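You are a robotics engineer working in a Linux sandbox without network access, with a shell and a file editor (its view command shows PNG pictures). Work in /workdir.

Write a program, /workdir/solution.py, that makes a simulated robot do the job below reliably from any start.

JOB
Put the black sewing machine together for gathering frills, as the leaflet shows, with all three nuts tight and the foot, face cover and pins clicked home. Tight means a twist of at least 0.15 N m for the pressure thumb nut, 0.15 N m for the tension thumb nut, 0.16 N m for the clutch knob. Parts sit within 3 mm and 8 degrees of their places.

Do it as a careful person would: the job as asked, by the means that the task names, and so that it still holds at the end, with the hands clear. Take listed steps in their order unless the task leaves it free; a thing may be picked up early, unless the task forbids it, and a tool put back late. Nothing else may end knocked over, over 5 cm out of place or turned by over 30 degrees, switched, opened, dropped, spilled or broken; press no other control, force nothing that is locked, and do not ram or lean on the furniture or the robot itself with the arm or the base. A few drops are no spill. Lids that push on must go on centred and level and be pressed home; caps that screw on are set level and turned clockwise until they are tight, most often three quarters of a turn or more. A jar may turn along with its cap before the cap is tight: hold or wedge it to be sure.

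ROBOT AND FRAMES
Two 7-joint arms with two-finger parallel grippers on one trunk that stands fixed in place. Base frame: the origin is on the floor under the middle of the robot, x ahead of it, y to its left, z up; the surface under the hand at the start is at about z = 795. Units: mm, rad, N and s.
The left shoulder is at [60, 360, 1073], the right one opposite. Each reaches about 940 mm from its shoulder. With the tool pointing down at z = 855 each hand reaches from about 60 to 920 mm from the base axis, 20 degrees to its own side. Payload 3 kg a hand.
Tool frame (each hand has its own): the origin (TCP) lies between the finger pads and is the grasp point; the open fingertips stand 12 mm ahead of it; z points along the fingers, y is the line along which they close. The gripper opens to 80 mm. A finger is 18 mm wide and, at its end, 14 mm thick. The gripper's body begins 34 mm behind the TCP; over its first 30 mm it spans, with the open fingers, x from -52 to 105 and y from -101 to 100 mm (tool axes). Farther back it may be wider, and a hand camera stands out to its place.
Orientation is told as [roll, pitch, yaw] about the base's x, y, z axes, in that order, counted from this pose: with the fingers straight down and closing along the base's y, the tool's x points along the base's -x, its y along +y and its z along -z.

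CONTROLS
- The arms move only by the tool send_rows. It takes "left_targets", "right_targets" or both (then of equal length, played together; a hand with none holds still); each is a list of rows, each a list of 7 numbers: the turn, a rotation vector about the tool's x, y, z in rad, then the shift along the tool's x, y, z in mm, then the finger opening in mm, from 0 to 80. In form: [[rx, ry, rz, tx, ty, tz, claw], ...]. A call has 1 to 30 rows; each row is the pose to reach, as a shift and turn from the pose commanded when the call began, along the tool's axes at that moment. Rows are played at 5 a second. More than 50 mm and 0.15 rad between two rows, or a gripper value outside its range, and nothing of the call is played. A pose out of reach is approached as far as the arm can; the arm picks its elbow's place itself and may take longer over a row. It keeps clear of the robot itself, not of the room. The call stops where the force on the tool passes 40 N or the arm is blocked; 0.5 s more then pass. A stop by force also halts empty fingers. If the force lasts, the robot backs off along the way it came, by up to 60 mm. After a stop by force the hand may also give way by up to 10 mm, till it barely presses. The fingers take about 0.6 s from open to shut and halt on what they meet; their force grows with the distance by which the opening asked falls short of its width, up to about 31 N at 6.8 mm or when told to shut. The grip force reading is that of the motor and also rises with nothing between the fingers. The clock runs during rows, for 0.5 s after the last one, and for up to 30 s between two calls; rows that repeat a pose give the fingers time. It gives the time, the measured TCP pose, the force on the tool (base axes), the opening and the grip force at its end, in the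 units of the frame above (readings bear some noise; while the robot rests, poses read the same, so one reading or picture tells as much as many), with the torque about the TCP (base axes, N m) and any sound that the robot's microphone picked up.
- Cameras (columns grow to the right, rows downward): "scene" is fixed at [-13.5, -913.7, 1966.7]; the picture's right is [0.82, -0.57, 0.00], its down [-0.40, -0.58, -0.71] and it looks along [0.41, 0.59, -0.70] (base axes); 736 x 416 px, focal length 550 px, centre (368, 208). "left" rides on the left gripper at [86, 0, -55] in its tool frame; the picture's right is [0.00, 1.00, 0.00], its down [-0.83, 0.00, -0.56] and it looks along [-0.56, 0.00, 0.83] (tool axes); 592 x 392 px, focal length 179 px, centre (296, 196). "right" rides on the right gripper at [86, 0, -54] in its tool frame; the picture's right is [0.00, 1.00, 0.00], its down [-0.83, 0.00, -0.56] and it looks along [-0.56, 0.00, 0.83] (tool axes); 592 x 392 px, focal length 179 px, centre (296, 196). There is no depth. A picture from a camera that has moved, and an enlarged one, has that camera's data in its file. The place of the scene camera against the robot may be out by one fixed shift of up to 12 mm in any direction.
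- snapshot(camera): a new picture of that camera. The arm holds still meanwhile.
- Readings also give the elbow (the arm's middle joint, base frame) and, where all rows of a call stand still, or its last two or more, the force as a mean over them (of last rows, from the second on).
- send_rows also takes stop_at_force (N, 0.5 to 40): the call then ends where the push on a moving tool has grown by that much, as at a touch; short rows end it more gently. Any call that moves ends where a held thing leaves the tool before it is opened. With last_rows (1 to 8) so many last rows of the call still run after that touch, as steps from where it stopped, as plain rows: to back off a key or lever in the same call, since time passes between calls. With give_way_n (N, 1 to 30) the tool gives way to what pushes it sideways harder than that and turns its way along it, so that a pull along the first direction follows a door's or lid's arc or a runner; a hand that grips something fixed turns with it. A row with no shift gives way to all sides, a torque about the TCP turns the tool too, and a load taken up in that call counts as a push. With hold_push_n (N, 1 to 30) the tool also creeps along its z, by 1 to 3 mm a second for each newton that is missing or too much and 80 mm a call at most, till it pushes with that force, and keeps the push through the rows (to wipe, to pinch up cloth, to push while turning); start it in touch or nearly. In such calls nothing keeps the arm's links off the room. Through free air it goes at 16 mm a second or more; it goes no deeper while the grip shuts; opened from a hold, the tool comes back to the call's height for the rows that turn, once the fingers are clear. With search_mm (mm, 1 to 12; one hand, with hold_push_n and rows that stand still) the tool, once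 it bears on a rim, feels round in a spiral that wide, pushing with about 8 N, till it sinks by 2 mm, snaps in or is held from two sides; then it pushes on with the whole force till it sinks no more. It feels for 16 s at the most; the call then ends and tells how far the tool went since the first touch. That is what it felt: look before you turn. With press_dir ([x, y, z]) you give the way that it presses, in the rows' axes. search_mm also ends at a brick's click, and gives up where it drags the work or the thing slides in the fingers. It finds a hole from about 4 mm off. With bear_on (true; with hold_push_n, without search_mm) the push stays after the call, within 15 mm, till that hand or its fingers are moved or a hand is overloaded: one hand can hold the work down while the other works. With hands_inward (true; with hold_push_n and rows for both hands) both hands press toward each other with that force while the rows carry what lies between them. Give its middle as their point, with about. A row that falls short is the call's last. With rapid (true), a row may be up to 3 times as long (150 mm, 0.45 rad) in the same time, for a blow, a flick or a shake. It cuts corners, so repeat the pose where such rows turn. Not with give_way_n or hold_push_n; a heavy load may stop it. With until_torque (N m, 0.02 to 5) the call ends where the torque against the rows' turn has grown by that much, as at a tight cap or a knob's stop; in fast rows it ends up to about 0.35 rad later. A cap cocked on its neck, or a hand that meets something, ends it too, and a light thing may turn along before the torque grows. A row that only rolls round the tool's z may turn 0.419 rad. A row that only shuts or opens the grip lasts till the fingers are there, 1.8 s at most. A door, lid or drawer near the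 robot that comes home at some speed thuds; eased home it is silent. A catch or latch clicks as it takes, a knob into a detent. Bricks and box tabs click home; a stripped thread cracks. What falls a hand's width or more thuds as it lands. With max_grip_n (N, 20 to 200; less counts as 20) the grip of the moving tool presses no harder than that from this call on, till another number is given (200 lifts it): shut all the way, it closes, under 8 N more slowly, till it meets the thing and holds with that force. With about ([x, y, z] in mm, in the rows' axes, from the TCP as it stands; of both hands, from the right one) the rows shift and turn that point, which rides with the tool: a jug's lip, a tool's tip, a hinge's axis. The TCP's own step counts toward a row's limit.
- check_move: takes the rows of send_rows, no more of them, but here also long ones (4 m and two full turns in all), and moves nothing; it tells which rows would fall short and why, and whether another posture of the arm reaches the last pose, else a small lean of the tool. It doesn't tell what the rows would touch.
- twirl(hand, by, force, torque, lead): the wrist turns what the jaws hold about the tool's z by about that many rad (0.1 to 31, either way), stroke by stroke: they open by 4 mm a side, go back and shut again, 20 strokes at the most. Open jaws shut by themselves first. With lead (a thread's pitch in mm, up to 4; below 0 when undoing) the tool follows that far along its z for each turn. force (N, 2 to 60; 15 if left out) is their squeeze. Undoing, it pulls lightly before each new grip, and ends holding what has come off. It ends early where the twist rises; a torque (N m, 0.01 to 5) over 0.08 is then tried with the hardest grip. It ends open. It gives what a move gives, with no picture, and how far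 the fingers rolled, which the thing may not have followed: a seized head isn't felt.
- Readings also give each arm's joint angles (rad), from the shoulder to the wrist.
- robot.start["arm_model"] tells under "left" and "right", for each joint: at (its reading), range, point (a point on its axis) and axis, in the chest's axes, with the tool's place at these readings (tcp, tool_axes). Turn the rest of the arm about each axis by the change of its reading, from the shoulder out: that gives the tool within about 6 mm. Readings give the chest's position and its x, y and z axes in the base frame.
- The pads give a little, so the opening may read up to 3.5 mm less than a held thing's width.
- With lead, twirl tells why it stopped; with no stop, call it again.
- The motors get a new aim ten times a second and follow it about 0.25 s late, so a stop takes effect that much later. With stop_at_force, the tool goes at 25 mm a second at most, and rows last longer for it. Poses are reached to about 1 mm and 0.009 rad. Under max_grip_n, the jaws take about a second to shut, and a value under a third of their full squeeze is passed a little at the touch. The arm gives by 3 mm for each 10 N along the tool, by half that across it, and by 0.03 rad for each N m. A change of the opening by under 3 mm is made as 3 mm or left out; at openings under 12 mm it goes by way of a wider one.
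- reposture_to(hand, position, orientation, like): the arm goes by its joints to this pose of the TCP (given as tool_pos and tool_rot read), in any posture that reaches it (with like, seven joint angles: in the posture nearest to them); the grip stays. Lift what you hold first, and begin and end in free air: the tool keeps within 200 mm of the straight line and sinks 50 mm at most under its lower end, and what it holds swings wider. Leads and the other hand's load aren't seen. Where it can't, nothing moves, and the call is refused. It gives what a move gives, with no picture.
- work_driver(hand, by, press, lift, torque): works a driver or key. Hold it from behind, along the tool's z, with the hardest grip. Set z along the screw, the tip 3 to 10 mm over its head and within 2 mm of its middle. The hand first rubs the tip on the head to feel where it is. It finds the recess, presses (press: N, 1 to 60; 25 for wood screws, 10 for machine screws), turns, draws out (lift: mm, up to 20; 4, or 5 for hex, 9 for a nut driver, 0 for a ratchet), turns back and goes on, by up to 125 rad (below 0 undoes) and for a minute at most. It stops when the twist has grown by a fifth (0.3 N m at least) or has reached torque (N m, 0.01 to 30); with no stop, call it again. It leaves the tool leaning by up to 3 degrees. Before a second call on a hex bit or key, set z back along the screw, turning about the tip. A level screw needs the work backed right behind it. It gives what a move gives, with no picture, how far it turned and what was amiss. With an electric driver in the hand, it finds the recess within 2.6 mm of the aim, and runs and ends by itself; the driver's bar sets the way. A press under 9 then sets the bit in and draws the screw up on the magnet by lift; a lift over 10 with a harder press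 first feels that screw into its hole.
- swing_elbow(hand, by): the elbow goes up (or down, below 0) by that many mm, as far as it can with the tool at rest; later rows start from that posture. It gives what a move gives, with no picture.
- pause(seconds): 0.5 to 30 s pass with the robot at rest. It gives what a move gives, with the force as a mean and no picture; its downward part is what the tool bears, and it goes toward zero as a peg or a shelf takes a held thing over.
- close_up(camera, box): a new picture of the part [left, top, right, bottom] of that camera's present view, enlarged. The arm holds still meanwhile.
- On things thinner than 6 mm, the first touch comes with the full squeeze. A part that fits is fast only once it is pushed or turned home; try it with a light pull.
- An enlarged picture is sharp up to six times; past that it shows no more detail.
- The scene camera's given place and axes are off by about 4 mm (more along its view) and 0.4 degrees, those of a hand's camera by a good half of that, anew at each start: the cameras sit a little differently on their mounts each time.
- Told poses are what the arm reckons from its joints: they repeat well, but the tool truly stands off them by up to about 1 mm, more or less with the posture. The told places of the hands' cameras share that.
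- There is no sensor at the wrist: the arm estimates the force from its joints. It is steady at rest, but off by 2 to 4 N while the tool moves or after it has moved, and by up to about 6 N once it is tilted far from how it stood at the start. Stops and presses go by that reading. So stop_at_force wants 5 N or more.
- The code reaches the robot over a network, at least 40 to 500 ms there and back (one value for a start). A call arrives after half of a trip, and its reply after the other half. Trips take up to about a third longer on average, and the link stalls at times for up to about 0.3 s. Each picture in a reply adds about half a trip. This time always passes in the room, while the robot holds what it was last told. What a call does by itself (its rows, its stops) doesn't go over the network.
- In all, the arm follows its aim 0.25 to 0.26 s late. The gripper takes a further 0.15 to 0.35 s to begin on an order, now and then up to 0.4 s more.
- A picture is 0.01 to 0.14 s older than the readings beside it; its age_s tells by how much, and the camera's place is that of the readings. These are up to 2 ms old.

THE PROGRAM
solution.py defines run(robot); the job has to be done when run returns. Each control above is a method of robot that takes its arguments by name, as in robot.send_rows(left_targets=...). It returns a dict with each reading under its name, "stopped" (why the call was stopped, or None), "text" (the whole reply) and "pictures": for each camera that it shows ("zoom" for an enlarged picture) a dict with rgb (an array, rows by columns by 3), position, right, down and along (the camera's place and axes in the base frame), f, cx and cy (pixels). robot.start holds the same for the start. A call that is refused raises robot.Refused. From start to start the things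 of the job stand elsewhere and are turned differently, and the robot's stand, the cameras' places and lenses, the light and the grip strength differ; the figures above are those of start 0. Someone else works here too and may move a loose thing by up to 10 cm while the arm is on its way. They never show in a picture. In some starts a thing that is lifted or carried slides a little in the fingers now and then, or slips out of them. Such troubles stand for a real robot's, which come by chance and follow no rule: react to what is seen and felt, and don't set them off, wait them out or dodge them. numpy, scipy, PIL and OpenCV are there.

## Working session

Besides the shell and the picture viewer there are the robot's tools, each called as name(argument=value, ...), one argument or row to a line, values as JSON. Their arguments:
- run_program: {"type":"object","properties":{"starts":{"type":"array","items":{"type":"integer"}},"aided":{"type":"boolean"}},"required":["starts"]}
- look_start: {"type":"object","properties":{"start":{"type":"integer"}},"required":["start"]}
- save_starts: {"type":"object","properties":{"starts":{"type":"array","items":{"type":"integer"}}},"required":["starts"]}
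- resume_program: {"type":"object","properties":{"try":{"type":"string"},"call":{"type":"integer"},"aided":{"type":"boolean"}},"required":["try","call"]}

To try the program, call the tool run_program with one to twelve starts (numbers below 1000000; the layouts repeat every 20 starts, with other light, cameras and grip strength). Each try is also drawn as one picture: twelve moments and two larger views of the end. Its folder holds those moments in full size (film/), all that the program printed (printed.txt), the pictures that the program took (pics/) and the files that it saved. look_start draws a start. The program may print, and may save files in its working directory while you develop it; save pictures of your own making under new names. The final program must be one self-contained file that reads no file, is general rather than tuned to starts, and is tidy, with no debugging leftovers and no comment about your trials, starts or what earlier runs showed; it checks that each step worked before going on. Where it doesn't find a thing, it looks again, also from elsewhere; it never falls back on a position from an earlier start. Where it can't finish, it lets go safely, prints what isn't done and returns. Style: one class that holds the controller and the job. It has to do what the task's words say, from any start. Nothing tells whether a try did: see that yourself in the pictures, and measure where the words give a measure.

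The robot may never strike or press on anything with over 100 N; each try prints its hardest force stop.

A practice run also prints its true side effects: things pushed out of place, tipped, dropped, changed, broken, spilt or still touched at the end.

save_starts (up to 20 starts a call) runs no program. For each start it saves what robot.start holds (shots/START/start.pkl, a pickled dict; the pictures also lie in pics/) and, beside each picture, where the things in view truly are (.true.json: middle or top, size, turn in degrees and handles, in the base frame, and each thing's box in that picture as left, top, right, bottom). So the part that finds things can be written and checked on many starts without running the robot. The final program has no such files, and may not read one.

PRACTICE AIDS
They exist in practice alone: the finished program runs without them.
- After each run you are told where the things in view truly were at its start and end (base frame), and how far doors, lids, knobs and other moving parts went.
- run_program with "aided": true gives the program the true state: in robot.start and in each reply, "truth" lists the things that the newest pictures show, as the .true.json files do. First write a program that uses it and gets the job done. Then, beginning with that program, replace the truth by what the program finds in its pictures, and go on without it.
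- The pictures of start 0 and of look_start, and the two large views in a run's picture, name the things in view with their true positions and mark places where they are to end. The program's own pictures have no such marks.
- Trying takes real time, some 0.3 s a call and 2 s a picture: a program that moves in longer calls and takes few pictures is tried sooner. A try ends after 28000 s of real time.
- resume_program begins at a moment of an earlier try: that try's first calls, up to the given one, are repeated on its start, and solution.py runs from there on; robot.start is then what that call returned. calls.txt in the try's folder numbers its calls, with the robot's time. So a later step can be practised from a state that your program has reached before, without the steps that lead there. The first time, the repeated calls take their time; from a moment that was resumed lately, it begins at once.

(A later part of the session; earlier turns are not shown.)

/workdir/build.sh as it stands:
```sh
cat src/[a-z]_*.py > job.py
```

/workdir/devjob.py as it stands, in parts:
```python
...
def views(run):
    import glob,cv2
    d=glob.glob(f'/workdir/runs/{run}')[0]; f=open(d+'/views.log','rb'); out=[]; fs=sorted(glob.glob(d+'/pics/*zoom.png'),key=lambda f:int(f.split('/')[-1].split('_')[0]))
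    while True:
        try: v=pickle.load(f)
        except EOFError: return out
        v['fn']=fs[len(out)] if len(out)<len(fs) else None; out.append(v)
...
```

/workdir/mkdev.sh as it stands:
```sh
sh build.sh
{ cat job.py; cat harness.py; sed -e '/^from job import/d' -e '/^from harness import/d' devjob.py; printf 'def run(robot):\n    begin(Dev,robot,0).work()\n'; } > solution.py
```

```bash
cd /workdir; cat src/g_hands.py; cat devjob.py harness.py
```

```text
    # ---------------------------------------------------------------- taking and putting down

    def sight(self, hand, name, reach):
        """The part as the hand's camera sees it within so far of its place in the map, and the view."""
        kind, pose = self.parts[name]["kind"], self.parts[name]["pose"]
        x, y, z = KINDS[kind]["size"]
        view = self.shoot(hand, apply(pose, (0, 0, 0.7 * z)), 2 * (max(x, y) + reach) + 10 + z / 2)
        guesses = [pose] + [found for _, found in self.scan(view, kind, pose, (reach, reach))[:2]]
        found = [self.settle(view, kind, guess)[1] for guess in guesses]
        scores = self.likeness(view, kind, found)
        if scores.max() < (0.3 if "edges" in KINDS[kind] else 0.45):
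            self.lose(name)
            raise RuntimeError("it is not where it was")
        turns = [found[scores.argmax()] @ turn(Z, angle) for angle in range(0, 360, KINDS[kind].get("period", 360))]
        pose = max(turns, key=lambda way: way[:3, 0] @ pose[:3, 0])
        return dict(self.parts[name], pose=pose, score=scores.max(), eye=view["pose"][:3, 3]), view

    def locate(self, hand, name):
        """Puts the part right in the map by a look from as straight above as the hand can get."""
        here, eye = self.tool(hand), self.eye(hand)
        aside = (self.parts[name]["pose"] - eye)[:3, 3] * (1, 1, 0)
        looks = [shift(*aside * share) @ shift(z=rise) @ here for share in (1, 0.8, 0.6, 0.4, 0.2) for rise in (0, 40)]
        look = next((look for look in looks if self.in_picture(look @ self.lens[hand], name) and self.may_go(hand, look)), None)
        if look is not None:
            self.exits[hand].append(here)
            self.move(hand, look)
        self.parts[name] = self.sight(hand, name, 8 if self.parts[name]["kind"] == "pin" else 25)[0]
        if look is not None:
            self.move(hand, self.exits[hand].pop())

    def in_picture(self, eye, name):
        """Whether a hand's camera at this pose has the whole of the part in its picture."""
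        part = self.parts[name]
        x, y, z = apply(inv(eye), part["pose"][:3, 3])
        margin = min(30, max(KINDS[part["kind"]]["size"][:2])) + (20 if part["kind"] == "lying pin" else 8)
        return abs(x) + margin < 1.5 * z and abs(y) + margin < z

    def lose(self, name):
        self.refuted.append(self.parts.pop(name))
        self.last_seen.setdefault(name, self.refuted[-1]["pose"])

    @staticmethod
    def shade(view, pose):
        """How light a reel's thread is beside its upper flange."""
        toward = unit((view["pose"] - pose)[:3, 3] * (1, 1, 0))
        sides = np.array([apply(turn(Z, angle), toward) for angle in range(-40, 41, 10)])
        thread, flange = (np.nanmedian(sample(view, pose[:3, 3] + radius * sides + np.reshape(heights, (-1, 1, 1)) * Z))
                          for radius, heights in ((14.5, (15, 20, 25, 30)), (12, (42,))))
        return thread / flange

    def bring(self, hand, planner, *arguments):
        """Takes the hand to the start of a way that the planner finds for it, and gives that way."""
        for _ in range(3):
            _, way, q = planner(hand, *arguments)
            if way is not None and self.travel(hand, q):
                self.exits[hand] = [way[0]]
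                return way
            if way is not None:
                self.bar(hand, q)
        raise RuntimeError(f"the {hand} arm has no free way there")

    def pick(self, hand, name, hold):
        """Takes the part with this hold and lifts it."""
        self.withdraw(hand)
        self.grip(hand, self.open_width(name, hold))
        over, goal = self.bring(hand, self.plan_pick, name, hold)
        back, planned = (over - goal)[:3, 3], self.parts[name]["pose"]
        shows = abs(back @ Z) > 0.9 * np.linalg.norm(back)
        shows &= "edges" in KINDS[self.parts[name]["kind"]] or not self.on_bed(planned)
        if shows:
            self.locate(hand, name)
        goal = self.parts[name]["pose"] @ inv(planned) @ goal
        if np.linalg.norm((goal - over)[:3, 3] + back) > 6:
            raise RuntimeError("it has been moved")
        self.move(hand, shift(*0.45 * back) @ goal)
        if shows and NAMES[name] != "pin":
            self.look_again(hand, name, hold)
        self.reach(hand, shift(*3 * unit(back)) @ goal, 4, stop_at_force=10)
        tips = apply(goal, 12 * Z)
        low = tips[2] - 9 * abs(goal[2, 0]) < self.ground("case", tips)[2, 3] + 1.5
        if not self.slide(hand, -(3 + 2 * low) * unit(back), 0.7, stop_at_force=6) or low:
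            self.slide(hand, 0.9 * unit(back))
        if abs(self.grip(hand, 0) - self.width(name, hold)) > 4:
            self.grip(hand, self.open_width(name, hold))
            self.refuted.append(self.parts[name])
            self.lose(name)
            raise RuntimeError("the fingers did not get it")
        part, slip = self.parts[name], untwist(inv(goal) @ self.tool(hand)) * (0, 1, 0, 1, 0, 1)
        self.take(hand, name, hold @ twist(slip))
        if not self.slide(hand, 10 * Z, 4, stop_at_force=22):
            self.release(hand, part, Z)
            self.lose(name)
            raise RuntimeError("it does not come up")
        self.move(hand, self.exits[hand].pop(), 15)

    def look_again(self, hand, name, hold):
        """Checks by a second look, from aslant, that the part is still there and as high as was thought."""
        first, (second, view) = self.parts[name], self.sight(hand, name, 12)
        apart = (second["pose"] - first["pose"])[:3, 3]
        if np.linalg.norm(apart) > 3.5:
            steep, slant = (ray / ray[2] for ray in (part["eye"] - part["pose"][:3, 3] for part in (first, second)))
            rise = apart @ (steep - slant) / ((steep - slant) @ (steep - slant))
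            rise = np.clip(rise, self.machine[2, 3] + TABLE - first["pose"][2, 3], 15)
            agree = np.linalg.norm(apart - rise * (steep - slant)) < 3.5
            if not agree or abs(rise) > 1.5:
                self.parts[name] = dict(first, pose=shift(*rise * steep) @ first["pose"]) if agree else second
                self.refuted += [second] * (not agree)
                raise RuntimeError("it is not quite where it seemed to be")
        if name == "reel 1" and "felt 2" in self.done and first["kind"] == "reel" and hold[2, 2] < -0.99:
            first["shade"] = self.shade(view, second["pose"])
            if first["shade"] > self.parts.get("reel 2", {}).get("shade", 0.34):
                self.swap_reels()
                raise RuntimeError("this is the lighter reel")

    def swap_reels(self):
        reels = {name: self.parts.pop(name) for name in ("reel 1", "reel 2") if name in self.parts}
        self.parts.update({"reel 2" if name == "reel 1" else "reel 1": part for name, part in reels.items()})

    def take(self, hand, name, hold):
        """Enters in the map that the hand has the part, in this hold."""
        self.taken[name] = self.parts.pop(name, None)
        self.held[hand], self.pinch[hand] = (name, hold), self.now[hand + "_opening"]
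        edges = KINDS[NAMES[name]]["edges"][0][::3, :3]
        points = apply(inv(hold), np.vstack([edges, edges * (1, 1, 0)]))
        self.load[hand] = np.c_[points, np.full(len(points), 10 if name == "wheel" else 4)]

    def carried(self, hand):
        """The pose of the part that the hand holds."""
        return self.tool(hand) @ inv(self.held[hand][1])

    def let_go(self, hand, part):
        """Enters in the map where the hand's part now is, or with None that it is lost."""
        self.last_seen[self.held[hand][0]] = self.carried(hand)
        name, _ = self.held.pop(hand)
        self.load[hand] = np.zeros((0, 4))
        if part:
            self.parts[name] = part

    def release(self, hand, part, out):
        """Opens the fingers round the part, enters it in the map and draws the hand out this way."""
        name, hold = self.held[hand]
        self.let_go(hand, part)
        self.grip(hand, self.width(name, hold) + (5 if name in ("case", "bobbin") else 9))
        self.slide(hand, 12 * out, 4)
        self.withdraw(hand)

    def put_down(self, hand, spot):
        name, hold = self.held[hand]
        _, goal = self.bring(hand, self.plan_pick, name, hold, spot)
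        self.reach(hand, shift(z=35) @ goal, 15)
        if not self.slide(hand, -23 * Z, 3, stop_at_force=8):
            self.shunned.append(spot["pose"][:3, 3])
            raise RuntimeError("something stands where it was to be put")
        self.slide(hand, -16 * Z, 1, stop_at_force=6)
        there = self.carried(hand) @ inv(upright(spot))
        pose = shift(*there[:2, 3], spot["pose"][2, 3]) @ turn(Z, np.degrees(roll_pitch_yaw(there)[2]))
        self.release(hand, dict(spot, pose=pose), Z)
        self.locate(hand, name)

    # ---------------------------------------------------------------- fitting

    def way_out(self, name):
        return -self.seat(name)[:3, 0] if name == "foot" else self.seat(name)[:3, 2]

    def depth(self, hand):
        """How far the held part still is from its seat, along its way in."""
        name = self.held[hand][0]
        return (self.carried(hand) - self.seat(name))[:3, 3] @ self.way_out(name)

    def approach(self, hand, name, hold):
        """Brings the hand before the part's seat, and gives its way in."""
        way = self.bring(hand, self.plan_fit, name, hold)
        if name == "foot":
            self.exits[hand].append(way.pop(1))
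            self.move(hand, self.exits[hand][-1])
        return way

    def fit(self, hand, way):
        """Puts the held part on its seat by this way, makes it fast there and lets go."""
        name, _ = self.held[hand]
        step, out = STEPS[name], self.way_out(name)
        self.heard = ""
        self.insert(hand, shift(*out * (step["meets"] + 5 - step.get("ends", 0))) @ way[1])
        if step.get("screw"):
            self.screw(hand)
        if step.get("click") and name != "foot":
            self.click(hand, -out)
        if name == "foot":
            self.release(hand, None, out)
            self.push_foot_home(hand, way)
        else:
            self.done.append(name)
            self.release(hand, placed(NAMES[name], self.seat(name)), out)
        if not step.get("screw") and not step.get("click"):
            self.check_seat(hand, name)

    def insert(self, hand, before):
        """Feels the held part into its hole or onto its stud, from this pose of the tool and from beside it."""
        name = self.held[hand][0]
        step, out = STEPS[name], self.way_out(name)
        ends = step.get("ends", 0)
        aim = ends - (0 if step.get("drop") or name == "foot" else 3)
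        across = self.seat(name)[:3, 1]
        for aside in (0 * across, -across, across, np.cross(out, across), np.cross(across, out)):
            if self.depth(hand) > step["meets"]:
                self.reach(hand, shift(*1.6 * aside) @ before, 15)
            for search in (0, 3, 5)[:2 if aside.any() else 3]:
                if search:
                    self.press(hand, -out, 10, search_mm=search)
                if self.depth(hand) > aim + 0.5 and "snap" not in self.heard:
                    self.slide(hand, -out * (self.depth(hand) - aim), 1.5, stop_at_force=9)
                if self.depth(hand) < ends + step.get("play", 2.5) or "snap" in self.heard:
                    return
            self.slide(hand, out * (step["meets"] + 5 - self.depth(hand)), 4)
        raise RuntimeError("it does not go in")

    def click(self, hand, way):
        """Presses until the catch is heard, at last a little deeper than the arm's sense of force asks."""
        for force, deeper in ((26, 0), (30, 0), (30, 1.5), (30, 2.5)):
            self.press(hand, way, force, 12)
            if deeper and "snap" not in self.heard:
                self.slide(hand, deeper * way, 0.5)
            if "snap" in self.heard:
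                return
        raise RuntimeError("it did not click home")

    def screw(self, hand):
        """Turns the held nut until it is tight, and tries that with a firm grip. One that binds early is undone."""
        name, hold = self.held[hand]
        turned = 0
        for _ in range(9):
            twirled = self.call("twirl", hand, by=12.5, force=15, torque=0.25, lead=1.0)
            turned += twirled["fingers rolled"]
            depth, there = self.depth(hand), inv(self.seat(name)) @ self.carried(hand)
            due = shift(z=max(0, STEPS[name]["ends"] - turned / (2 * np.pi))) @ turn(Z, np.degrees(roll_pitch_yaw(there)[2]))
            self.claw[hand] = twirled[hand + "_opening"]
            if np.linalg.norm((there - due)[:3, 3]) > 1.2:
                self.move(hand, self.seat(name) @ due @ hold, 1.5, stop_at_force=10)
            if "rose" in str(twirled["stopped"]):
                self.grip(hand, 0)
                if self.play(hand, [(0, 0, 0.012 * k, 0, 0, 0) for k in range(1, 26)], until_torque=0.2):
                    continue
                if turned > 22 or depth < 3 or name in self.resumed:
                    return
                self.call("twirl", hand, by=-turned - 7, force=30, lead=-1.0)
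                break
        self.grip(hand, 0)
        raise RuntimeError("it does not get tight")

    def push_foot_home(self, hand, way):
        """Pushes the foot, which sits loosely on its peg, with the shut fingers until it clicks."""
        ahead = -self.way_out("foot")
        self.grip(hand, 0)
        self.exits[hand] = [way[0], shift(*-40 * ahead) @ way[1]]
        self.move(hand, self.exits[hand][-1])
        self.reach(hand, shift(*-17 * ahead - Z) @ way[1], 15)
        self.slide(hand, 15 * ahead, 1.5, stop_at_force=10)
        self.click(hand, ahead)
        self.parts["foot"] = placed("foot", self.seat("foot"))
        self.done.append("foot")
        self.withdraw(hand)

    def seen_seated(self, hand, name, depth):
        """Whether the hand's camera shows the part on its seat, or so far before it at the most."""
        step, kind = STEPS[name], NAMES[name]
        seat = self.seat(name) @ turn(Z, step.get("rolls", (0,))[0])
        view = self.shoot(hand, apply(seat, 5 * Z), 2 * max(KINDS[kind]["size"]) + 25 + depth)
        offsets = [shift(x, y, z) for x, y, _ in plane(np.eye(4), (1.5, 1.5), 0.5).reshape(-1, 3) for z in np.arange(-1.5, depth, 0.5)]
        return self.likeness(view, kind, seat @ offsets).max() > step.get("plainness", 0.28)

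    def check_seat(self, hand, name):
        """Looks whether the part has stayed on its seat. If not, and it is found loose, its step is open again."""
        if self.seen_seated(hand, name, STEPS[name].get("play", 2.5) + 2) or self.doubted.count(name) > 1:
            return
        self.doubted.append(name)
        self.done.remove(name)
        seated = self.parts.pop(name)
        self.attempt(self.look_round, name)
        if any(twin not in self.parts for twin in NAMES if NAMES[twin] == NAMES[name] and twin not in self.done):
            self.parts[name] = seated
            self.done.append(name)

    def resume(self, name):
        """Goes on with a part that slipped out before its seat, if it is there; one to be made fast is felt for."""
        step = STEPS[name]
        del self.last_seen[name]
        for _, hand, hold in self.takers(name)[:1]:
            self.withdraw(hand)
            self.grip(hand, step["width"] + 8)
            way = self.approach(hand, name, hold)
            if step.get("screw") or step.get("click"):
                self.move(hand, way[1], 3, stop_at_force=8)
                if abs(self.grip(hand, 0) - step["width"]) < 2.5:
                    self.resumed.add(name)
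                    self.take(hand, name, hold)
                    self.fit(hand, way)
                else:
                    self.grip(hand, step["width"] + 8)
            elif self.seen_seated(hand, name, step["meets"]):
                self.parts[name] = placed(NAMES[name], self.seat(name))
                self.done.append(name)
"""Practice wrapper: logs views and state."""
from job import *
from harness import *
import sys
class Dev(SewingMachineJob):
    def shoot(s,hand,point,span):
        v=super().shoot(hand,point,span)
        f=sys._getframe(1); tags=[]
        while f and len(tags)<3: tags.append(f.f_code.co_name); f=f.f_back
        pickle.dump(dict({k:x for k,x in v.items() if k not in('rgb','change')},n=s.robot.n,tags=tags,tool=s.tool(hand),machine=s.machine,doing=getattr(s,'doing',None),truth=s.robot.truth,held=dict(getattr(s,'held',{}))),open('views.log','ab'))
        return v
    def say(s,*a): print(f"#{s.robot.n} {s.now['time']:.0f}s",*a,file=open('trace.txt','a'))
    def M(s,p): return apply(inv(s.machine),p[:3,3]).round(1).tolist()
    def advance(s,name):
        s.doing=name; return super().advance(name)
    def attempt(s,action,*a):
        def logged(*a):
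            try: action(*a)
            except Exception as e:
                s.say('!!',action.__name__,*[x for x in a if isinstance(x,str)],type(e).__name__,str(e)[:90])
                if not isinstance(e,(RuntimeError,LookupError)): import traceback; traceback.print_exc()
                raise
        return super().attempt(logged,*a)
    def search(s,name):
        s.say('>> search',name,s.M(s.last_seen[name]) if name in s.last_seen else ''); super().search(name)
        s.say('>> found',*((s.parts[name]['kind'],s.M(s.parts[name]['pose']),round(float(s.parts[name]['score']),2)) if name in s.parts else ['nothing']),'DONE'*(name in s.done))
    def check_seat(s,hand,name):
        n=len(s.doubted); s.fitting0=s.fitting; s.fitting=None
        try: super().check_seat(hand,name)
        finally: s.fitting=s.fitting0
        if len(s.doubted)>n: s.say('>> doubted',name,'done' if name in s.done else 'UNDONE')
    def seen_seated(s,hand,name,depth):
        r=super().seen_seated(hand,name,depth)
        if not r or depth>9: s.say('>> seen_seated',name,r)
        return r
    def resume(s,name): s.say('>> resume',name); return super().resume(name)
    def work(s):
        t=time.time(); super().work(); s.say('>> end',len(s.done),'wall',round(time.time()-t),'cpu',round(time.process_time()))
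    def make_room(s,name):
        s.doing=name; s.say('make_room',name); r=super().make_room(name); r or s.say('>> no relay'); return r
    def survey(s):
        super().survey(); pickle.dump(state(s),open('map.pkl','wb'))
        s.say('survey',s.machine[:3,3].round(1),'missing',[n for n in NAMES if n not in s.parts],'low',{n:round(float(p['score']),2) for n,p in s.parts.items() if p['score']<0.55})
    def pick(s,hand,name,hold):
        s.notes=[]; at=s.M(s.parts[name]['pose'])
        try: return super().pick(hand,name,hold)
        finally: s.say('pick',name,hand[0],f'lean{np.degrees(np.arccos(-hold[2,2])):.0f}',at,*s.notes,'o',s.now[hand+'_opening'])
    def sight(s,hand,name,reach):
        a=s.parts[name]['pose']; s.notes=getattr(s,'notes',[]); b,v=super().sight(hand,name,reach); e=(v['pose']-a)[:3,3]
        s.notes.append(f"[{b['score']:.2f} {np.linalg.norm(a[:3,3]-b['pose'][:3,3]):.1f} {np.degrees(np.arccos(unit(e)[2])):.0f}d]"+(f"sh{s.shade(v,b['pose']):.2f}" if name[:4]=='reel' and reach<10 else '')); return b,v
    def put_down(s,hand,spot):
        name=s.held[hand][0]; s.notes=[]; super().put_down(hand,spot); s.say('   put',name,s.M(s.parts[name]['pose']),*s.notes)
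    def call(s,control,hand,**k):
        q0=s.joints(hand); m0=np.array(s.now[hand+'_moment']); r=super().call(control,hand,**k)
        if 'until_torque' in k and hasattr(s,'notes'): s.notes.append('U(%s roll %.2f M %.2f>%.2f)'%('stop' if r['stopped'] else 'free',s.joints(hand)[6]-q0[6],m0@s.tool(hand)[:3,2],r[hand+'_moment']@s.tool(hand)[:3,2])+r.get('heard','')); return r
        if getattr(s,'fitting',None) and ('stop_at_force' in k or 'hold_push_n' in k or control=='twirl'):
            n,hold=s.fitting; P=inv(s.seat(n))@s.tool(hand)@inv(hold); F=s.seat(n)[:3,:3].T@r[hand+'_ft_force']
            s.notes.append(('S%d'%k['search_mm'] if 'search_mm' in k else 'P' if 'hold_push_n' in k else 'T%.1f'%r['fingers rolled'] if control=='twirl' else 'stop' if r['stopped'] else 'free')+'(%.1f %.1f %.1f|%.0f %.0f %.0f)'%(*P[:3,3],*F)+r.get('heard',''))
        elif r.get('heard') or r['stopped'] and 'changed by' not in r['stopped']: s.say('      >>',control,hand,r['stopped'] and r['stopped'].split('): ')[-1][:50],r.get('heard',''),s.M(s.tool(hand)))
        return r
    def fit(s,hand,way):
        s.notes=[]; s.fitting=s.held[hand]; name=s.fitting[0]
        try: return super().fit(hand,way)
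        finally: s.say('   fit',name,hand[0],*s.notes); s.fitting=None
def views(run):
    import glob,cv2
    d=glob.glob(f'/workdir/runs/{run}')[0]; f=open(d+'/views.log','rb'); out=[]; fs=sorted(glob.glob(d+'/pics/*zoom.png'),key=lambda f:int(f.split('/')[-1].split('_')[0]))
    while True:
        try: v=pickle.load(f)
        except EOFError: return out
        v['fn']=fs[len(out)] if len(out)<len(fs) else None; out.append(v)
def rgb(v):
    if 'rgb' not in v: v['rgb']=cv2.imread(v['fn'])[:,:,::-1].astype(np.float32)
    v.setdefault('change',np.ones(v['rgb'].shape[:2],np.float32))
    return v
def state(J): return {k:getattr(J,k) for k in('machine','mount','bias','fixed','parts')}
"""Practice harness: logs calls, keeps checkpoints."""
import pickle, json, os, time, numpy as np
np.set_printoptions(precision=2,suppress=True,linewidth=190)
class Proxy:
    def __init__(s,robot,n=0,verbose=True):
        s._r=robot; s.n=n; s.start=robot.start; s.Refused=robot.Refused; s.job=None; s.verbose=verbose; s.truth=None
    def __getattr__(s,name):
        f=getattr(s._r,name)
        def g(**kw):
            try: r=f(**kw)
            except s.Refused as e:
                print('   REFUSED',name,str(e)[:30],kw.get('hand'),np.round(kw.get('like',0),2),np.round(s.job.joints(kw.get('hand','left')),2),file=open('trace.txt','a')); raise
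            s.n+=1; s.truth=r.get('truth')
            if 'left_tool_pos' in r: pickle.dump((s.n,name,kw,{k:v for k,v in r.items() if k not in('pictures','truth','arm_model')}),open('log.pkl','ab'))
            if s.verbose and 'left_tool_pos' in r and name not in('snapshot','close_up') and (s.verbose>1 or r['stopped'] or 'heard' in r or 'out of reach' in r['text'] or name!='reposture_to' and (len(kw)>1 or 'mean force' in r['text'])):
                hs=[kw['hand']] if 'hand' in kw else [h for h in('left','right') if h+'_targets' in kw]
                for h in hs:
                    p=np.array(r[h+'_tool_pos'])
                    if s.job is not None and s.job.machine is not None: p=np.linalg.inv(s.job.machine)[:3]@np.r_[p,1]
                    o={k:(np.round(v,2).tolist() if k!='hand' else v) for k,v in kw.items() if k not in('left_targets','right_targets','hand','position','orientation','like')}
                    dq=f" dq={np.abs(np.array(kw['like'])-r[h+'_joint angles']).max():.2f}" if 'like' in kw else ''
                    print(f"  #{s.n} {r['time']} {name[:6]} {h[0]} p={p.round(1).tolist()} F={r[h+'_ft_force']} M={np.linalg.norm(r[h+'_moment']):.2f} o={r[h+'_opening']}/{r[h+'_gripper_force']}{dq}",'STOP' if r['stopped'] else '',*o.values(), ('q='+str(np.round(r[h+'_joint angles'],2).tolist())) if s.verbose>1 else '')
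                for l in r['text'].split('\n'):
                    if l and 'changed by as much' not in l and not l.startswith(('time','left_','right_','chest','left joints','right joints','stops so far','hardest press')): print('      >>',l.replace('the commanded pose now lies on the row\'s line, as far along as the tool got','').replace('the force on the tool changed by as much as was asked','force'))
            return r
        return g
def checkpoint(J,tag):
    d={k:v for k,v in J.__dict__.items() if k not in('robot',)}
    d['now']={k:v for k,v in d['now'].items() if k!='pictures'}
    pickle.dump((J.robot.n,d),open(f'state_{tag}.pkl','wb')); print(f'== CHECKPOINT {tag} call {J.robot.n}')
def begin(cls,robot,verbose=True):
    if robot.start.get('time',1)<0.01:
        P=Proxy(robot,0,verbose); J=cls(P); J.resumed_=None
    else:
        import glob
        best=None
        for f in sorted(glob.glob('/workdir/runs/*/state_*.pkl'))[::-1]:
            try: n_,d_=pickle.load(open(f,'rb'))
            except Exception: continue
            dt=robot.start['time']-d_['now']['time']
            dq=max(np.abs(np.array(robot.start[h+'_joint angles'])-d_['now'][h+'_joint angles']).max() for h in('left','right'))
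            e=dq*100+abs(dt)
            if best is None or e<best[0]-1e-9: best=(e,f,n_,d_)
            if e<0.1: break
        _,fn,n,d=best; print('resumed',fn,best[0])
        J=cls.__new__(cls); J.__dict__.update(d); P=J.robot=Proxy(robot,n,verbose); J.resumed_=fn.split('state_')[1][:-4]
        if 'left_tool_pos' in robot.start: J.now=robot.start
    P.job=J
    return J
```

```bash
cd /workdir; sh mkdev.sh; python -c "import solution; print('ok')"; cp -r src src_026
```

```text
ok
```

run_program(
  starts=[223,230,224,235,220,231],
)

```text
start 223: the program ran to its end; ended at 1124 s after 536 calls; force stops 0; side effects: none; picture: runs/026_start223/film.png
truly, at the start (base frame, mm): bobbin case middle [640.0, 398.0, 745.0], turned 59.0 degrees; bobbin cover plate middle [491.0, 225.0, 747.0], turned 97.0 degrees; long spring middle [446.0, -93.0, 749.0], turned -61.0 degrees; tension disc middle [758.0, 330.0, 758.0], turned -106.0 degrees; tension disc middle [743.0, 277.0, 758.0], turned -106.0 degrees; short spring middle [520.0, -325.0, 746.0], turned 92.0 degrees; spoked hand wheel middle [514.0, -523.0, 754.0], turned -104.0 degrees; clutch washer middle [727.0, 224.0, 758.0], turned -106.0 degrees; spool felt middle [816.0, 313.0, 758.0], turned -106.0 degrees; cotton reel middle [826.0, -105.0, 761.0], turned -154.0 degrees; spool felt middle [800.0, 260.0, 758.0], turned -106.0 degrees; cotton reel middle [666.0, -501.0, 761.0], turned -28.0 degrees; gathering foot middle [461.0, 41.0, 756.0], turned -118.0 degrees; face cover middle [562.0, 398.0, 751.0], turned 81.0 degrees; pressure thumb nut middle [463.0, 150.0, 748.0], turned 141.0 degrees; tension thumb nut middle [470.0, -360.0, 746.0], turned -20.0 degrees
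truly, at the end (base frame, mm): bobbin case middle [640.0, 59.0, 783.0], turned 89.0 degrees; bobbin cover plate middle [491.0, 225.0, 747.0], turned 97.0 degrees; long spring middle [446.0, -93.0, 749.0], turned -61.0 degrees; tension disc middle [758.0, 330.0, 758.0], turned -106.0 degrees; tension disc middle [743.0, 277.0, 758.0], turned -106.0 degrees; short spring middle [520.0, -325.0, 746.0], turned 92.0 degrees; spoked hand wheel middle [514.0, -523.0, 754.0], turned -104.0 degrees; clutch washer middle [727.0, 224.0, 758.0], turned -106.0 degrees; spool felt middle [816.0, 313.0, 758.0], turned -106.0 degrees; cotton reel middle [440.0, -190.0, 761.0], turned 101.0 degrees; spool felt middle [800.0, 260.0, 758.0], turned -106.0 degrees; cotton reel middle [666.0, -501.0, 761.0], turned -28.0 degrees; gathering foot middle [555.0, 89.0, 816.0], turned -100.0 degrees; face cover middle [562.0, 398.0, 751.0], turned 81.0 degrees; pressure thumb nut middle [463.0, 150.0, 748.0], turned 141.0 degrees; tension thumb nut middle [470.0, -360.0, 746.0], turned -20.0 degrees
bobbin - no arm can take it to its seat
bobbin - the fingers did not get it
bobbin - no arm can take it to its seat
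bobbin - no arm can take it to its seat
bobbin - no arm can take it to its seat
bobbin - no arm can take it to its seat
bobbin - it is not where it was
bobbin - no arm can take it to its seat
bobbin - it is not where it was
bobbin - it is not where it was
Giving up: the bobbin was not found
Not done: bobbin, plate, foot, cover, disc 1, disc 2, short_spring, tension_nut, long_spring, pressure_nut, wheel, washer, knob, pin 1, pin 2, felt 1, felt 2, reel 1, reel 2

start 230: the program ran to its end; ended at 1981 s after 889 calls; force stops 1, the hardest at 40 N; side effects: none; picture: runs/026_start230/film.png
truly, at the start (base frame, mm): bobbin case middle [648.0, 353.0, 745.0], turned -4.0 degrees; wound bobbin middle [602.0, 198.0, 746.0], turned 117.0 degrees; bobbin cover plate middle [356.0, 541.0, 747.0], turned 132.0 degrees; long spring middle [354.0, -208.0, 749.0], turned 138.0 degrees; tension disc middle [452.0, 446.0, 758.0], turned -82.0 degrees; tension disc middle [460.0, 391.0, 758.0], turned -82.0 degrees; short spring middle [273.0, 58.0, 746.0], turned 99.0 degrees; spoked hand wheel middle [284.0, -339.0, 754.0], turned -158.0 degrees; clutch washer middle [467.0, 337.0, 758.0], turned -82.0 degrees; spool felt middle [512.0, 454.0, 758.0], turned -82.0 degrees; cotton reel middle [455.0, -287.0, 761.0], turned 163.0 degrees; spool felt middle [519.0, 399.0, 758.0], turned -82.0 degrees; cotton reel middle [526.0, -223.0, 761.0], turned -37.0 degrees; gathering foot middle [233.0, 129.0, 756.0], turned -126.0 degrees; face cover middle [285.0, 412.0, 751.0], turned 148.0 degrees; pressure thumb nut middle [253.0, 9.0, 748.0], turned -176.0 degrees
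truly, at the end (base frame, mm): bobbin case middle [440.0, 209.0, 783.0], turned 23.0 degrees; wound bobbin middle [441.0, 210.0, 788.0], turned -169.0 degrees; bobbin cover plate middle [441.0, 209.0, 803.0], turned -90.0 degrees; long spring middle [439.0, 145.0, 1013.0], turned 101.0 degrees; tension disc middle [407.0, 143.0, 917.0], turned 90.0 degrees; tension disc middle [403.0, 143.0, 918.0], turned 90.0 degrees; short spring middle [395.0, 143.0, 917.0], turned -90.0 degrees; spoked hand wheel middle [440.0, -129.0, 946.0], turned 0.0 degrees; clutch washer middle [440.0, -145.0, 945.0], turned 180.0 degrees; spool felt middle [440.0, 54.0, 997.0], turned -165.0 degrees; cotton reel middle [440.0, 55.0, 1020.0], turned 132.0 degrees; spool felt middle [440.0, -13.0, 997.0], turned -171.0 degrees; cotton reel middle [439.0, -12.0, 1020.0], turned -126.0 degrees; gathering foot middle [432.0, 149.0, 819.0], turned -90.0 degrees; face cover middle [440.0, 174.0, 933.0], turned 28.0 degrees; pressure thumb nut middle [440.0, 145.0, 1031.0], turned 166.0 degrees
plate - it slipped out of the fingers
cover - it is not where it was
tension_nut - it slipped out of the fingers
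The machine is put together.

start 224: the program ran to its end; ended at 2002 s after 796 calls; force stops 0; side effects: none; picture: runs/026_start224/film.png
truly, at the start (base frame, mm): bobbin case middle [456.0, 176.0, 745.0], turned 128.0 degrees; wound bobbin middle [492.0, 123.0, 746.0], turned -124.0 degrees; bobbin cover plate middle [580.0, 282.0, 747.0], turned -131.0 degrees; long spring middle [424.0, -119.0, 749.0], turned -85.0 degrees; tension disc middle [789.0, 368.0, 758.0], turned -118.0 degrees; tension disc middle [763.0, 320.0, 758.0], turned -118.0 degrees; short spring middle [518.0, 29.0, 746.0], turned -16.0 degrees; spoked hand wheel middle [641.0, -429.0, 754.0], turned 168.0 degrees; clutch washer middle [737.0, 271.0, 758.0], turned -118.0 degrees; spool felt middle [842.0, 339.0, 758.0], turned -118.0 degrees; cotton reel middle [567.0, -567.0, 761.0], turned -180.0 degrees; spool felt middle [816.0, 291.0, 758.0], turned -118.0 degrees; cotton reel middle [690.0, -279.0, 761.0], turned 117.0 degrees; gathering foot middle [456.0, 37.0, 756.0], turned -111.0 degrees; face cover middle [577.0, 388.0, 751.0], turned 18.0 degrees; pressure thumb nut middle [791.0, 88.0, 748.0], turned 100.0 degrees
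truly, at the end (base frame, mm): bobbin case middle [640.0, 109.0, 783.0], turned 69.0 degrees; wound bobbin middle [640.0, 108.0, 788.0], turned 131.0 degrees; bobbin cover plate middle [640.0, 109.0, 803.0], turned -90.0 degrees; long spring middle [640.0, 44.0, 1013.0], turned -88.0 degrees; tension disc middle [607.0, 43.0, 917.0], turned 90.0 degrees; tension disc middle [603.0, 43.0, 918.0], turned -90.0 degrees; short spring middle [595.0, 43.0, 917.0], turned 90.0 degrees; spoked hand wheel middle [640.0, -229.0, 945.0], turned 179.0 degrees; clutch washer middle [640.0, -245.0, 945.0], turned 180.0 degrees; spool felt middle [639.0, -113.0, 997.0], turned 2.0 degrees; cotton reel middle [641.0, -47.0, 1020.0], turned -179.0 degrees; spool felt middle [640.0, -47.0, 997.0], turned -179.0 degrees; cotton reel middle [640.0, -113.0, 1020.0], turned 26.0 degrees; gathering foot middle [632.0, 49.0, 819.0], turned -90.0 degrees; face cover middle [640.0, 74.0, 933.0], turned 91.0 degrees; pressure thumb nut middle [640.0, 45.0, 1031.0], turned -145.0 degrees
The machine is put together.

start 235: the program ran to its end; ended at 990 s after 412 calls; force stops 0; side effects: none; picture: runs/026_start235/film.png
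truly, at the start (base frame, mm): bobbin case middle [551.0, 309.0, 745.0], turned 106.0 degrees; wound bobbin middle [260.0, 313.0, 746.0], turned 13.0 degrees; bobbin cover plate middle [286.0, 403.0, 747.0], turned -108.0 degrees; long spring middle [219.0, 125.0, 749.0], turned 75.0 degrees; tension disc middle [412.0, 504.0, 758.0], turned -95.0 degrees; tension disc middle [407.0, 449.0, 758.0], turned -95.0 degrees; short spring middle [292.0, 63.0, 746.0], turned -147.0 degrees; spoked hand wheel middle [400.0, -352.0, 754.0], turned -131.0 degrees; clutch washer middle [402.0, 394.0, 758.0], turned -95.0 degrees; spool felt middle [472.0, 498.0, 758.0], turned -95.0 degrees; cotton reel middle [547.0, -351.0, 761.0], turned -58.0 degrees; spool felt middle [467.0, 443.0, 758.0], turned -95.0 degrees; cotton reel middle [571.0, -207.0, 761.0], turned -162.0 degrees; gathering foot middle [302.0, 252.0, 756.0], turned -82.0 degrees; face cover middle [664.0, 221.0, 751.0], turned -7.0 degrees; pressure thumb nut middle [236.0, -44.0, 748.0], turned 113.0 degrees
truly, at the end (base frame, mm): bobbin case middle [440.0, 209.0, 784.0], turned 104.0 degrees; bobbin cover plate middle [286.0, 403.0, 747.0], turned -108.0 degrees; long spring middle [219.0, 125.0, 749.0], turned 75.0 degrees; tension disc middle [412.0, 504.0, 758.0], turned -95.0 degrees; tension disc middle [407.0, 449.0, 758.0], turned -95.0 degrees; short spring middle [292.0, 63.0, 746.0], turned -147.0 degrees; spoked hand wheel middle [667.0, 11.0, 754.0], turned -131.0 degrees; clutch washer middle [402.0, 394.0, 758.0], turned -95.0 degrees; spool felt middle [472.0, 498.0, 758.0], turned -95.0 degrees; cotton reel middle [547.0, -351.0, 761.0], turned -58.0 degrees; spool felt middle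 [467.0, 443.0, 758.0], turned -95.0 degrees; cotton reel middle [571.0, -207.0, 761.0], turned -162.0 degrees; gathering foot middle [302.0, 252.0, 756.0], turned -82.0 degrees; face cover middle [664.0, 221.0, 751.0], turned -7.0 degrees; pressure thumb nut middle [236.0, -44.0, 748.0], turned 113.0 degrees; tension thumb nut middle [243.0, -220.0, 746.0], turned -115.0 degrees
bobbin - it slipped out of the fingers
bobbin - it is not where it was
bobbin - it has been moved
bobbin - no arm can take it to its seat
bobbin - it is not where it was
bobbin - it has been moved
bobbin - no arm can take it to its seat
bobbin - it has been moved
bobbin - no arm can take it to its seat
bobbin - it has been moved
bobbin - no arm can take it to its seat
bobbin - it has been moved
bobbin - no arm can take it to its seat
bobbin - it has been moved
bobbin - no arm can take it to its seat
bobbin - it is not where it was
bobbin - it is not where it was
Giving up: the bobbin could not be fitted
Not done: bobbin, plate, foot, cover, disc 1, disc 2, short_spring, tension_nut, long_spring, pressure_nut, wheel, washer, knob, pin 1, pin 2, felt 1, felt 2, reel 1, reel 2

start 220: the program ran to its end; ended at 2789 s after 1251 calls; force stops 0; side effects: none; picture: runs/026_start220/film.png
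truly, at the start (base frame, mm): bobbin case middle [321.0, 368.0, 745.0], turned 137.0 degrees; wound bobbin middle [806.0, 244.0, 746.0], turned -155.0 degrees; bobbin cover plate middle [397.0, 456.0, 747.0], turned 64.0 degrees; long spring middle [678.0, 174.0, 749.0], turned 141.0 degrees; tension disc middle [572.0, 472.0, 758.0], turned -58.0 degrees; tension disc middle [601.0, 426.0, 758.0], turned -58.0 degrees; short spring middle [575.0, -246.0, 746.0], turned 179.0 degrees; spoked hand wheel middle [459.0, -256.0, 754.0], turned -177.0 degrees; clutch washer middle [630.0, 379.0, 758.0], turned -58.0 degrees; spool felt middle [623.0, 504.0, 758.0], turned -58.0 degrees; cotton reel middle [633.0, -201.0, 761.0], turned -52.0 degrees; spool felt middle [652.0, 458.0, 758.0], turned -58.0 degrees; cotton reel middle [783.0, -57.0, 761.0], turned 154.0 degrees; gathering foot middle [352.0, 225.0, 756.0], turned -128.0 degrees; face cover middle [443.0, 362.0, 751.0], turned -9.0 degrees; pressure thumb nut middle [564.0, -192.0, 748.0], turned 31.0 degrees
truly, at the end (base frame, mm): bobbin case middle [540.0, 210.0, 783.0], turned -135.0 degrees; bobbin cover plate middle [540.0, 208.0, 803.0], turned 90.0 degrees; long spring middle [540.0, 145.0, 1013.0], turned -73.0 degrees; tension disc middle [507.0, 143.0, 917.0], turned -90.0 degrees; tension disc middle [503.0, 143.0, 917.0], turned 90.0 degrees; spoked hand wheel middle [540.0, -129.0, 946.0], turned 180.0 degrees; clutch washer middle [540.0, -145.0, 945.0], turned 0.0 degrees; spool felt middle [540.0, -12.0, 997.0], turned -57.0 degrees; cotton reel middle [538.0, 54.0, 1020.0], turned 161.0 degrees; spool felt middle [540.0, 54.0, 997.0], turned -177.0 degrees; cotton reel middle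 [540.0, -13.0, 1020.0], turned -146.0 degrees; gathering foot middle [532.0, 149.0, 819.0], turned -90.0 degrees; face cover middle [540.0, 174.0, 933.0], turned 0.0 degrees; pressure thumb nut middle [540.0, 145.0, 1031.0], turned -107.0 degrees; tension thumb nut middle [483.0, 143.0, 918.0], turned 90.0 degrees; clutch knob middle [540.0, -157.0, 946.0], turned -180.0 degrees
pressure_nut - it slipped out of the fingers
pressure_nut - it is not where it was
pressure_nut - it is not where it was
pressure_nut - it is not where it was
pressure_nut - it is not where it was
pressure_nut - it is not where it was
pressure_nut - it is not where it was
pressure_nut - it is not where it was
pressure_nut - it is not where it was
pressure_nut - the fingers did not get it
pressure_nut - the fingers did not get it
pressure_nut - it is not quite where it seemed to be
pressure_nut - it is not quite where it seemed to be
pressure_nut - it is not where it was
washer - it slipped out of the fingers
The machine is put together.

start 231: the program ran to its end; ended at 2558 s after 1006 calls; force stops 0; side effects: none; picture: runs/026_start231/film.png
truly, at the start (base frame, mm): bobbin case middle [331.0, 327.0, 745.0], turned 118.0 degrees; wound bobbin middle [484.0, 628.0, 746.0], turned 82.0 degrees; bobbin cover plate middle [383.0, 484.0, 747.0], turned -36.0 degrees; long spring middle [324.0, 26.0, 749.0], turned -17.0 degrees; tension disc middle [634.0, 638.0, 758.0], turned -96.0 degrees; tension disc middle [629.0, 583.0, 758.0], turned -96.0 degrees; short spring middle [465.0, 538.0, 746.0], turned -75.0 degrees; spoked hand wheel middle [473.0, -133.0, 754.0], turned -15.0 degrees; clutch washer middle [623.0, 528.0, 758.0], turned -96.0 degrees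; spool felt middle [694.0, 632.0, 758.0], turned -96.0 degrees; cotton reel middle [605.0, -148.0, 761.0], turned 1.0 degrees; spool felt middle [689.0, 577.0, 758.0], turned -96.0 degrees; cotton reel middle [534.0, 9.0, 761.0], turned 108.0 degrees; gathering foot middle [389.0, 332.0, 756.0], turned -87.0 degrees; face cover middle [464.0, 712.0, 751.0], turned -6.0 degrees; pressure thumb nut middle [432.0, 621.0, 748.0], turned 163.0 degrees
truly, at the end (base frame, mm): bobbin case middle [541.0, 409.0, 783.0], turned -166.0 degrees; wound bobbin middle [541.0, 409.0, 788.0], turned -23.0 degrees; bobbin cover plate middle [543.0, 409.0, 802.0], turned -90.0 degrees; long spring middle [541.0, 345.0, 1013.0], turned -17.0 degrees; tension disc middle [503.0, 343.0, 917.0], turned 90.0 degrees; tension disc middle [507.0, 343.0, 917.0], turned 90.0 degrees; spoked hand wheel middle [540.0, 71.0, 945.0], turned 0.0 degrees; clutch washer middle [540.0, 55.0, 945.0], turned 180.0 degrees; spool felt middle [540.0, 186.0, 997.0], turned -127.0 degrees; cotton reel middle [540.0, 254.0, 1020.0], turned 1.0 degrees; spool felt middle [541.0, 253.0, 997.0], turned 174.0 degrees; cotton reel middle [541.0, 186.0, 1020.0], turned -72.0 degrees; gathering foot middle [533.0, 349.0, 819.0], turned -90.0 degrees; face cover middle [540.0, 374.0, 933.0], turned -2.0 degrees; pressure thumb nut middle [540.0, 345.0, 1031.0], turned 141.0 degrees; tension thumb nut middle [483.0, 343.0, 918.0], turned -90.0 degrees
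cover - the right arm has no free way back
disc 1 - it slipped out of the fingers
tension_nut - it slipped out of the fingers
tension_nut - it does not go in
reel 1 - this is the lighter reel
The machine is put together.
```

```bash
cd /workdir; cat iss.sh dr.sh tr.sh; for r in 026_start223 026_start235; do echo == $r; cat runs/$r/trace.txt | cut -c1-260; done
```

```text
for f in "$@"; do echo "== $f"; sh tr.sh runs/$f/trace.txt | grep -E "${PAT:-!!|>>|GAVE|REFUSED|make_room|survey|S5\(|Error}" | sed -E 's/\(([-0-9.]+) ([-0-9.]+) ([-0-9.]+)\|[^)]*\)/(\3)/g' | awk '{ if (length($0)>300) print substr($0,1,200) " ... " substr($0,length($0)-90); else print }' | uniq -c | sed 's/^ *1 //'; done
for f in "$@"; do echo "=== $f"; sh tr.sh runs/$f/trace.txt | sed -E 's/\(([-0-9.]+) ([-0-9.]+) ([-0-9.]+)\|[^)]*\)/(\3)/g; s/!! advance [a-z_]+( [12])? RuntimeError/!!/; s/([0-9])\.[0-9]([],])/\1\2/g' | grep -v '^>> search' | cut -c1-150; done
sed -e 's/ \+/ /g' -e 's/send_rows //' -e 's/^#[0-9]* [0-9]*s //' -e 's/, -60.3\]/]/' -e 's/ lean0//' "$@"
== 026_start223
#84 144s survey [640.2 -80.1 800.4] missing [] low {}
#84 144s make_room reel 2
#100 206s pick reel 2 r lean30 [186.0, -25.4, -60.3] [0.97 1.0 0d] [0.89 0.8 15d] o 31.2
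#119 238s    put reel 2 [-200.0, -110.1, -60.3] [0.97 0.6 0d]
#134 263s pick case l lean20 [-0.2, 477.5, -60.3] [0.69 0.1 19d] [0.59 0.1 53d] o 29.6
#143 276s    fit case l stop(-0.5 -1.3 1.3|2 1 1) free(-1.1 -0.6 28.0|3 -2 -2)
#143 276s !! advance bobbin RuntimeError no arm can take it to its seat
#143 276s >> search bobbin [148.9, 85.8, -60.3]
#147 288s >> found bobbin [148.6, 86.2, -60.3] 0.97 
#160 320s pick bobbin l lean22 [148.6, 86.2, -60.3] [0.90 0.6 11d] [0.77 1.0 24d] o 33.1
#160 320s !! advance bobbin RuntimeError the fingers did not get it
#160 320s >> search bobbin [148.9, 85.8, -60.3]
#165 326s >> found bobbin [147.3, 80.0, -60.3] 0.97 
#165 326s !! advance bobbin RuntimeError no arm can take it to its seat
#165 326s >> search bobbin [148.9, 85.8, -60.3]
#169 339s >> found bobbin [147.3, 80.0, -60.3] 0.97 
#169 339s !! advance bobbin RuntimeError no arm can take it to its seat
#169 339s >> search bobbin [148.9, 85.8, -60.3]
#173 353s >> found bobbin [147.3, 80.1, -60.3] 0.97 
#173 353s !! advance bobbin RuntimeError no arm can take it to its seat
#173 353s >> search bobbin [148.9, 85.8, -60.3]
#193 403s >> found lying bobbin [148.5, 87.6, -60.3] 0.57 
#193 403s !! advance bobbin RuntimeError no arm can take it to its seat
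#193 403s >> search bobbin [148.9, 85.8, -60.3]
#216 458s >> found lying bobbin [9.8, -399.8, -60.3] 0.48 
#220 469s pick bobbin r lean42 [9.8, -399.8, -60.3] o 33.1
#220 469s !! advance bobbin RuntimeError it is not where it was
#220 469s >> search bobbin [148.9, 85.8, -60.3]
#229 484s >> found lying bobbin [149.1, 80.3, -60.3] 0.67 
#229 484s !! advance bobbin RuntimeError no arm can take it to its seat
#229 484s >> search bobbin [148.9, 85.8, -60.3]
#253 538s >> found lying bobbin [10.6, -399.3, -60.3] 0.48 
#257 549s pick bobbin r lean42 [10.6, -399.3, -60.3] o 33.1
#257 549s !! advance bobbin RuntimeError it is not where it was
#257 549s >> search bobbin [148.9, 85.8, -60.3]
#291 624s >> found lying bobbin [-174.4, 103.3, -60.3] 0.59 
#291 624s make_room foot
#304 658s pick foot l lean18 [-171.8, 116.0, -60.3] [0.83 0.5 10d] [0.74 0.6 37d] o 13.3
#315 677s    put foot [-76.8, 166.4, 0.0] [0.74 5.6 10d]
#321 689s pick bobbin r lean30 [-174.4, 103.3, -60.3] o 33.1
#321 689s !! advance bobbin RuntimeError it is not where it was
#321 689s >> search bobbin [148.9, 85.8, -60.3]
#535 1118s !! advance bobbin LookupError the bobbin was not found
#536 1124s >> end 1 wall 1422 cpu 401
== 026_start235
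#87 164s survey [439.7  71.4 800.2] missing [] low {}
#100 200s pick case l lean20 [110.2, 238.5, -60.3] [0.82 0.4 20d] [0.79 0.3 55d] o 29.0
#110 217s    fit case l stop(-0.2 0.8 -1.0|-0 -1 3) free(0.4 0.4 28.4|0 -0 1)
#127 258s pick bobbin r lean0 [-179.8, 242.4, -60.3] [0.73 0.5 12d] [0.82 0.5 39d] o 18.1
#139 283s    put bobbin [-176.5, -185.3, -60.3] [0.80 1.4 13d]
#155 311s pick bobbin l lean15 [-176.5, -185.3, -60.3] [0.77 0.7 18d] [0.82 0.1 51d] o 18.1
#161 321s !! advance bobbin RuntimeError it slipped out of the fingers
#161 321s >> search bobbin [53.3, 231.9, 101.2]
#170 339s >> found bobbin [35.7, 205.5, -60.3] 0.62 
#177 355s pick bobbin l lean15 [35.7, 205.5, -60.3] [0.93 0.7 0d] o 33.0
#177 355s !! advance bobbin RuntimeError it is not where it was
#177 355s >> search bobbin [53.3, 231.9, 101.2]
#190 387s >> found lying bobbin [37.9, 211.4, -60.3] 0.61 
#195 418s pick bobbin l lean52 [37.9, 211.4, -60.3] [0.62 10.1 0d] o 33.0
#195 418s !! advance bobbin RuntimeError it has been moved
#195 418s !! advance bobbin RuntimeError no arm can take it to its seat
#195 418s >> search bobbin [53.3, 231.9, 101.2]
#207 447s >> found bobbin [36.1, 205.9, -60.3] 0.6 
#214 466s pick bobbin l lean15 [36.1, 205.9, -60.3] [0.92 0.3 0d] o 33.0
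#214 466s !! advance bobbin RuntimeError it is not where it was
#214 466s >> search bobbin [53.3, 231.9, 101.2]
#227 497s >> found lying bobbin [37.3, 211.5, -60.3] 0.61 
#232 516s pick bobbin l lean72 [37.3, 211.5, -60.3] [0.59 11.5 0d] o 33.0
#232 516s !! advance bobbin RuntimeError it has been moved
#232 516s !! advance bobbin RuntimeError no arm can take it to its seat
#232 516s >> search bobbin [53.3, 231.9, 101.2]
#247 549s >> found lying bobbin [38.1, 211.3, -60.3] 0.6 
#252 578s pick bobbin l lean92 [38.1, 211.3, -60.3] [0.63 10.1 0d] o 33.0
#252 578s !! advance bobbin RuntimeError it has been moved
#252 578s !! advance bobbin RuntimeError no arm can take it to its seat
#252 578s >> search bobbin [53.3, 231.9, 101.2]
#262 598s >> found lying bobbin [38.0, 211.4, -60.3] 0.61 
#267 626s pick bobbin l lean92 [38.0, 211.4, -60.3] [0.63 10.0 0d] o 33.0
#267 626s !! advance bobbin RuntimeError it has been moved
#267 626s !! advance bobbin RuntimeError no arm can take it to its seat
#267 626s >> search bobbin [53.3, 231.9, 101.2]
#281 657s >> found lying bobbin [37.5, 211.6, -60.3] 0.61 
#286 675s pick bobbin l lean72 [37.5, 211.6, -60.3] [0.60 12.2 0d] o 33.0
#286 675s !! advance bobbin RuntimeError it has been moved
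#286 675s !! advance bobbin RuntimeError no arm can take it to its seat
#286 675s >> search bobbin [53.3, 231.9, 101.2]
#301 709s >> found lying bobbin [37.7, 211.5, -60.3] 0.6 
#306 740s pick bobbin l lean92 [37.7, 211.5, -60.3] [0.63 10.1 0d] o 33.0
#306 740s !! advance bobbin RuntimeError it has been moved
#306 740s !! advance bobbin RuntimeError no arm can take it to its seat
#306 740s >> search bobbin [53.3, 231.9, 101.2]
#321 771s >> found bobbin [36.6, 205.2, -60.3] 0.72 
#328 790s pick bobbin l lean15 [36.6, 205.2, -60.3] [0.93 0.4 0d] o 33.0
#328 790s !! advance bobbin RuntimeError it is not where it was
#328 790s >> search bobbin [53.3, 231.9, 101.2]
#353 853s >> found lying bobbin [0.1, -347.1, -60.3] 0.55 
#353 853s make_room wheel
#368 894s pick wheel l lean0 [-38.7, -422.3, -60.3] [0.73 1.0 18d] [0.60 0.3 37d] o 33.7
#380 919s    put wheel [226.5, -59.7, -60.3] [0.55 1.3 0d]
#387 936s pick bobbin r lean30 [0.1, -347.1, -60.3] o 33.0
#387 936s !! advance bobbin RuntimeError it is not where it was
#387 936s >> search bobbin [53.3, 231.9, 101.2]
#411 981s >> found bobbin [36.4, 205.3, -60.3] 0.72 
#412 989s >> end 1 wall 1173 cpu 293
```

```bash
cd /workdir; cat vv.py; cat > sheet.py <<'EOF'
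import sys,cv2,numpy as np
from devjob import views
run=sys.argv[1]; a,b=int(sys.argv[2]),int(sys.argv[3])
vs=[v for v in views(run) if a<=v['n']<=b and (len(sys.argv)<5 or sys.argv[4] in v['tags'][0])]
ims=[]
for v in vs[:12]:
    im=cv2.resize(cv2.imread(v['fn']),(480,318)); cv2.putText(im,f"{v['n']} {v['tags'][0]} {v['tags'][1]}",(4,16),0,0.55,(0,255,0),2); ims.append(im)
while len(ims)%3: ims.append(0*ims[0])
cv2.imwrite('v/a.png',np.vstack([np.hstack(ims[i:i+3]) for i in range(0,len(ims),3)]))
EOF
python sheet.py 026_start235 165 196
```

```text
"""vv.py RUN doing tag [cols] : sheet of logged views"""
from devjob import *
from geo import save,sheet,gam
import sys,glob,re
def pickv(runs,doing,tag):
    out=[]
    for d in sorted(glob.glob('runs/'+runs)):
        for v in views(d[5:]):
            if v['fn'] and re.fullmatch(doing,str(v['doing'])) and re.search(tag,' '.join(v['tags'])): v['run']=d.split('start')[1]; out.append(v)
    return out
if __name__=='__main__':
    V=pickv(*sys.argv[1:4]); cols=int(sys.argv[4]) if len(sys.argv)>4 else 4; V=V[:int(sys.argv[5])] if len(sys.argv)>5 else V[:16]
    w=1300//cols
    save('v/a.png',sheet([gam(cv2.resize(rgb(v)['rgb'],(w,w*392//592),interpolation=cv2.INTER_AREA),0.7) for v in V],cols,[f"{v['run']} #{v['n']} {v['doing']} {v['tags'][0]}" for v in V]))
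```

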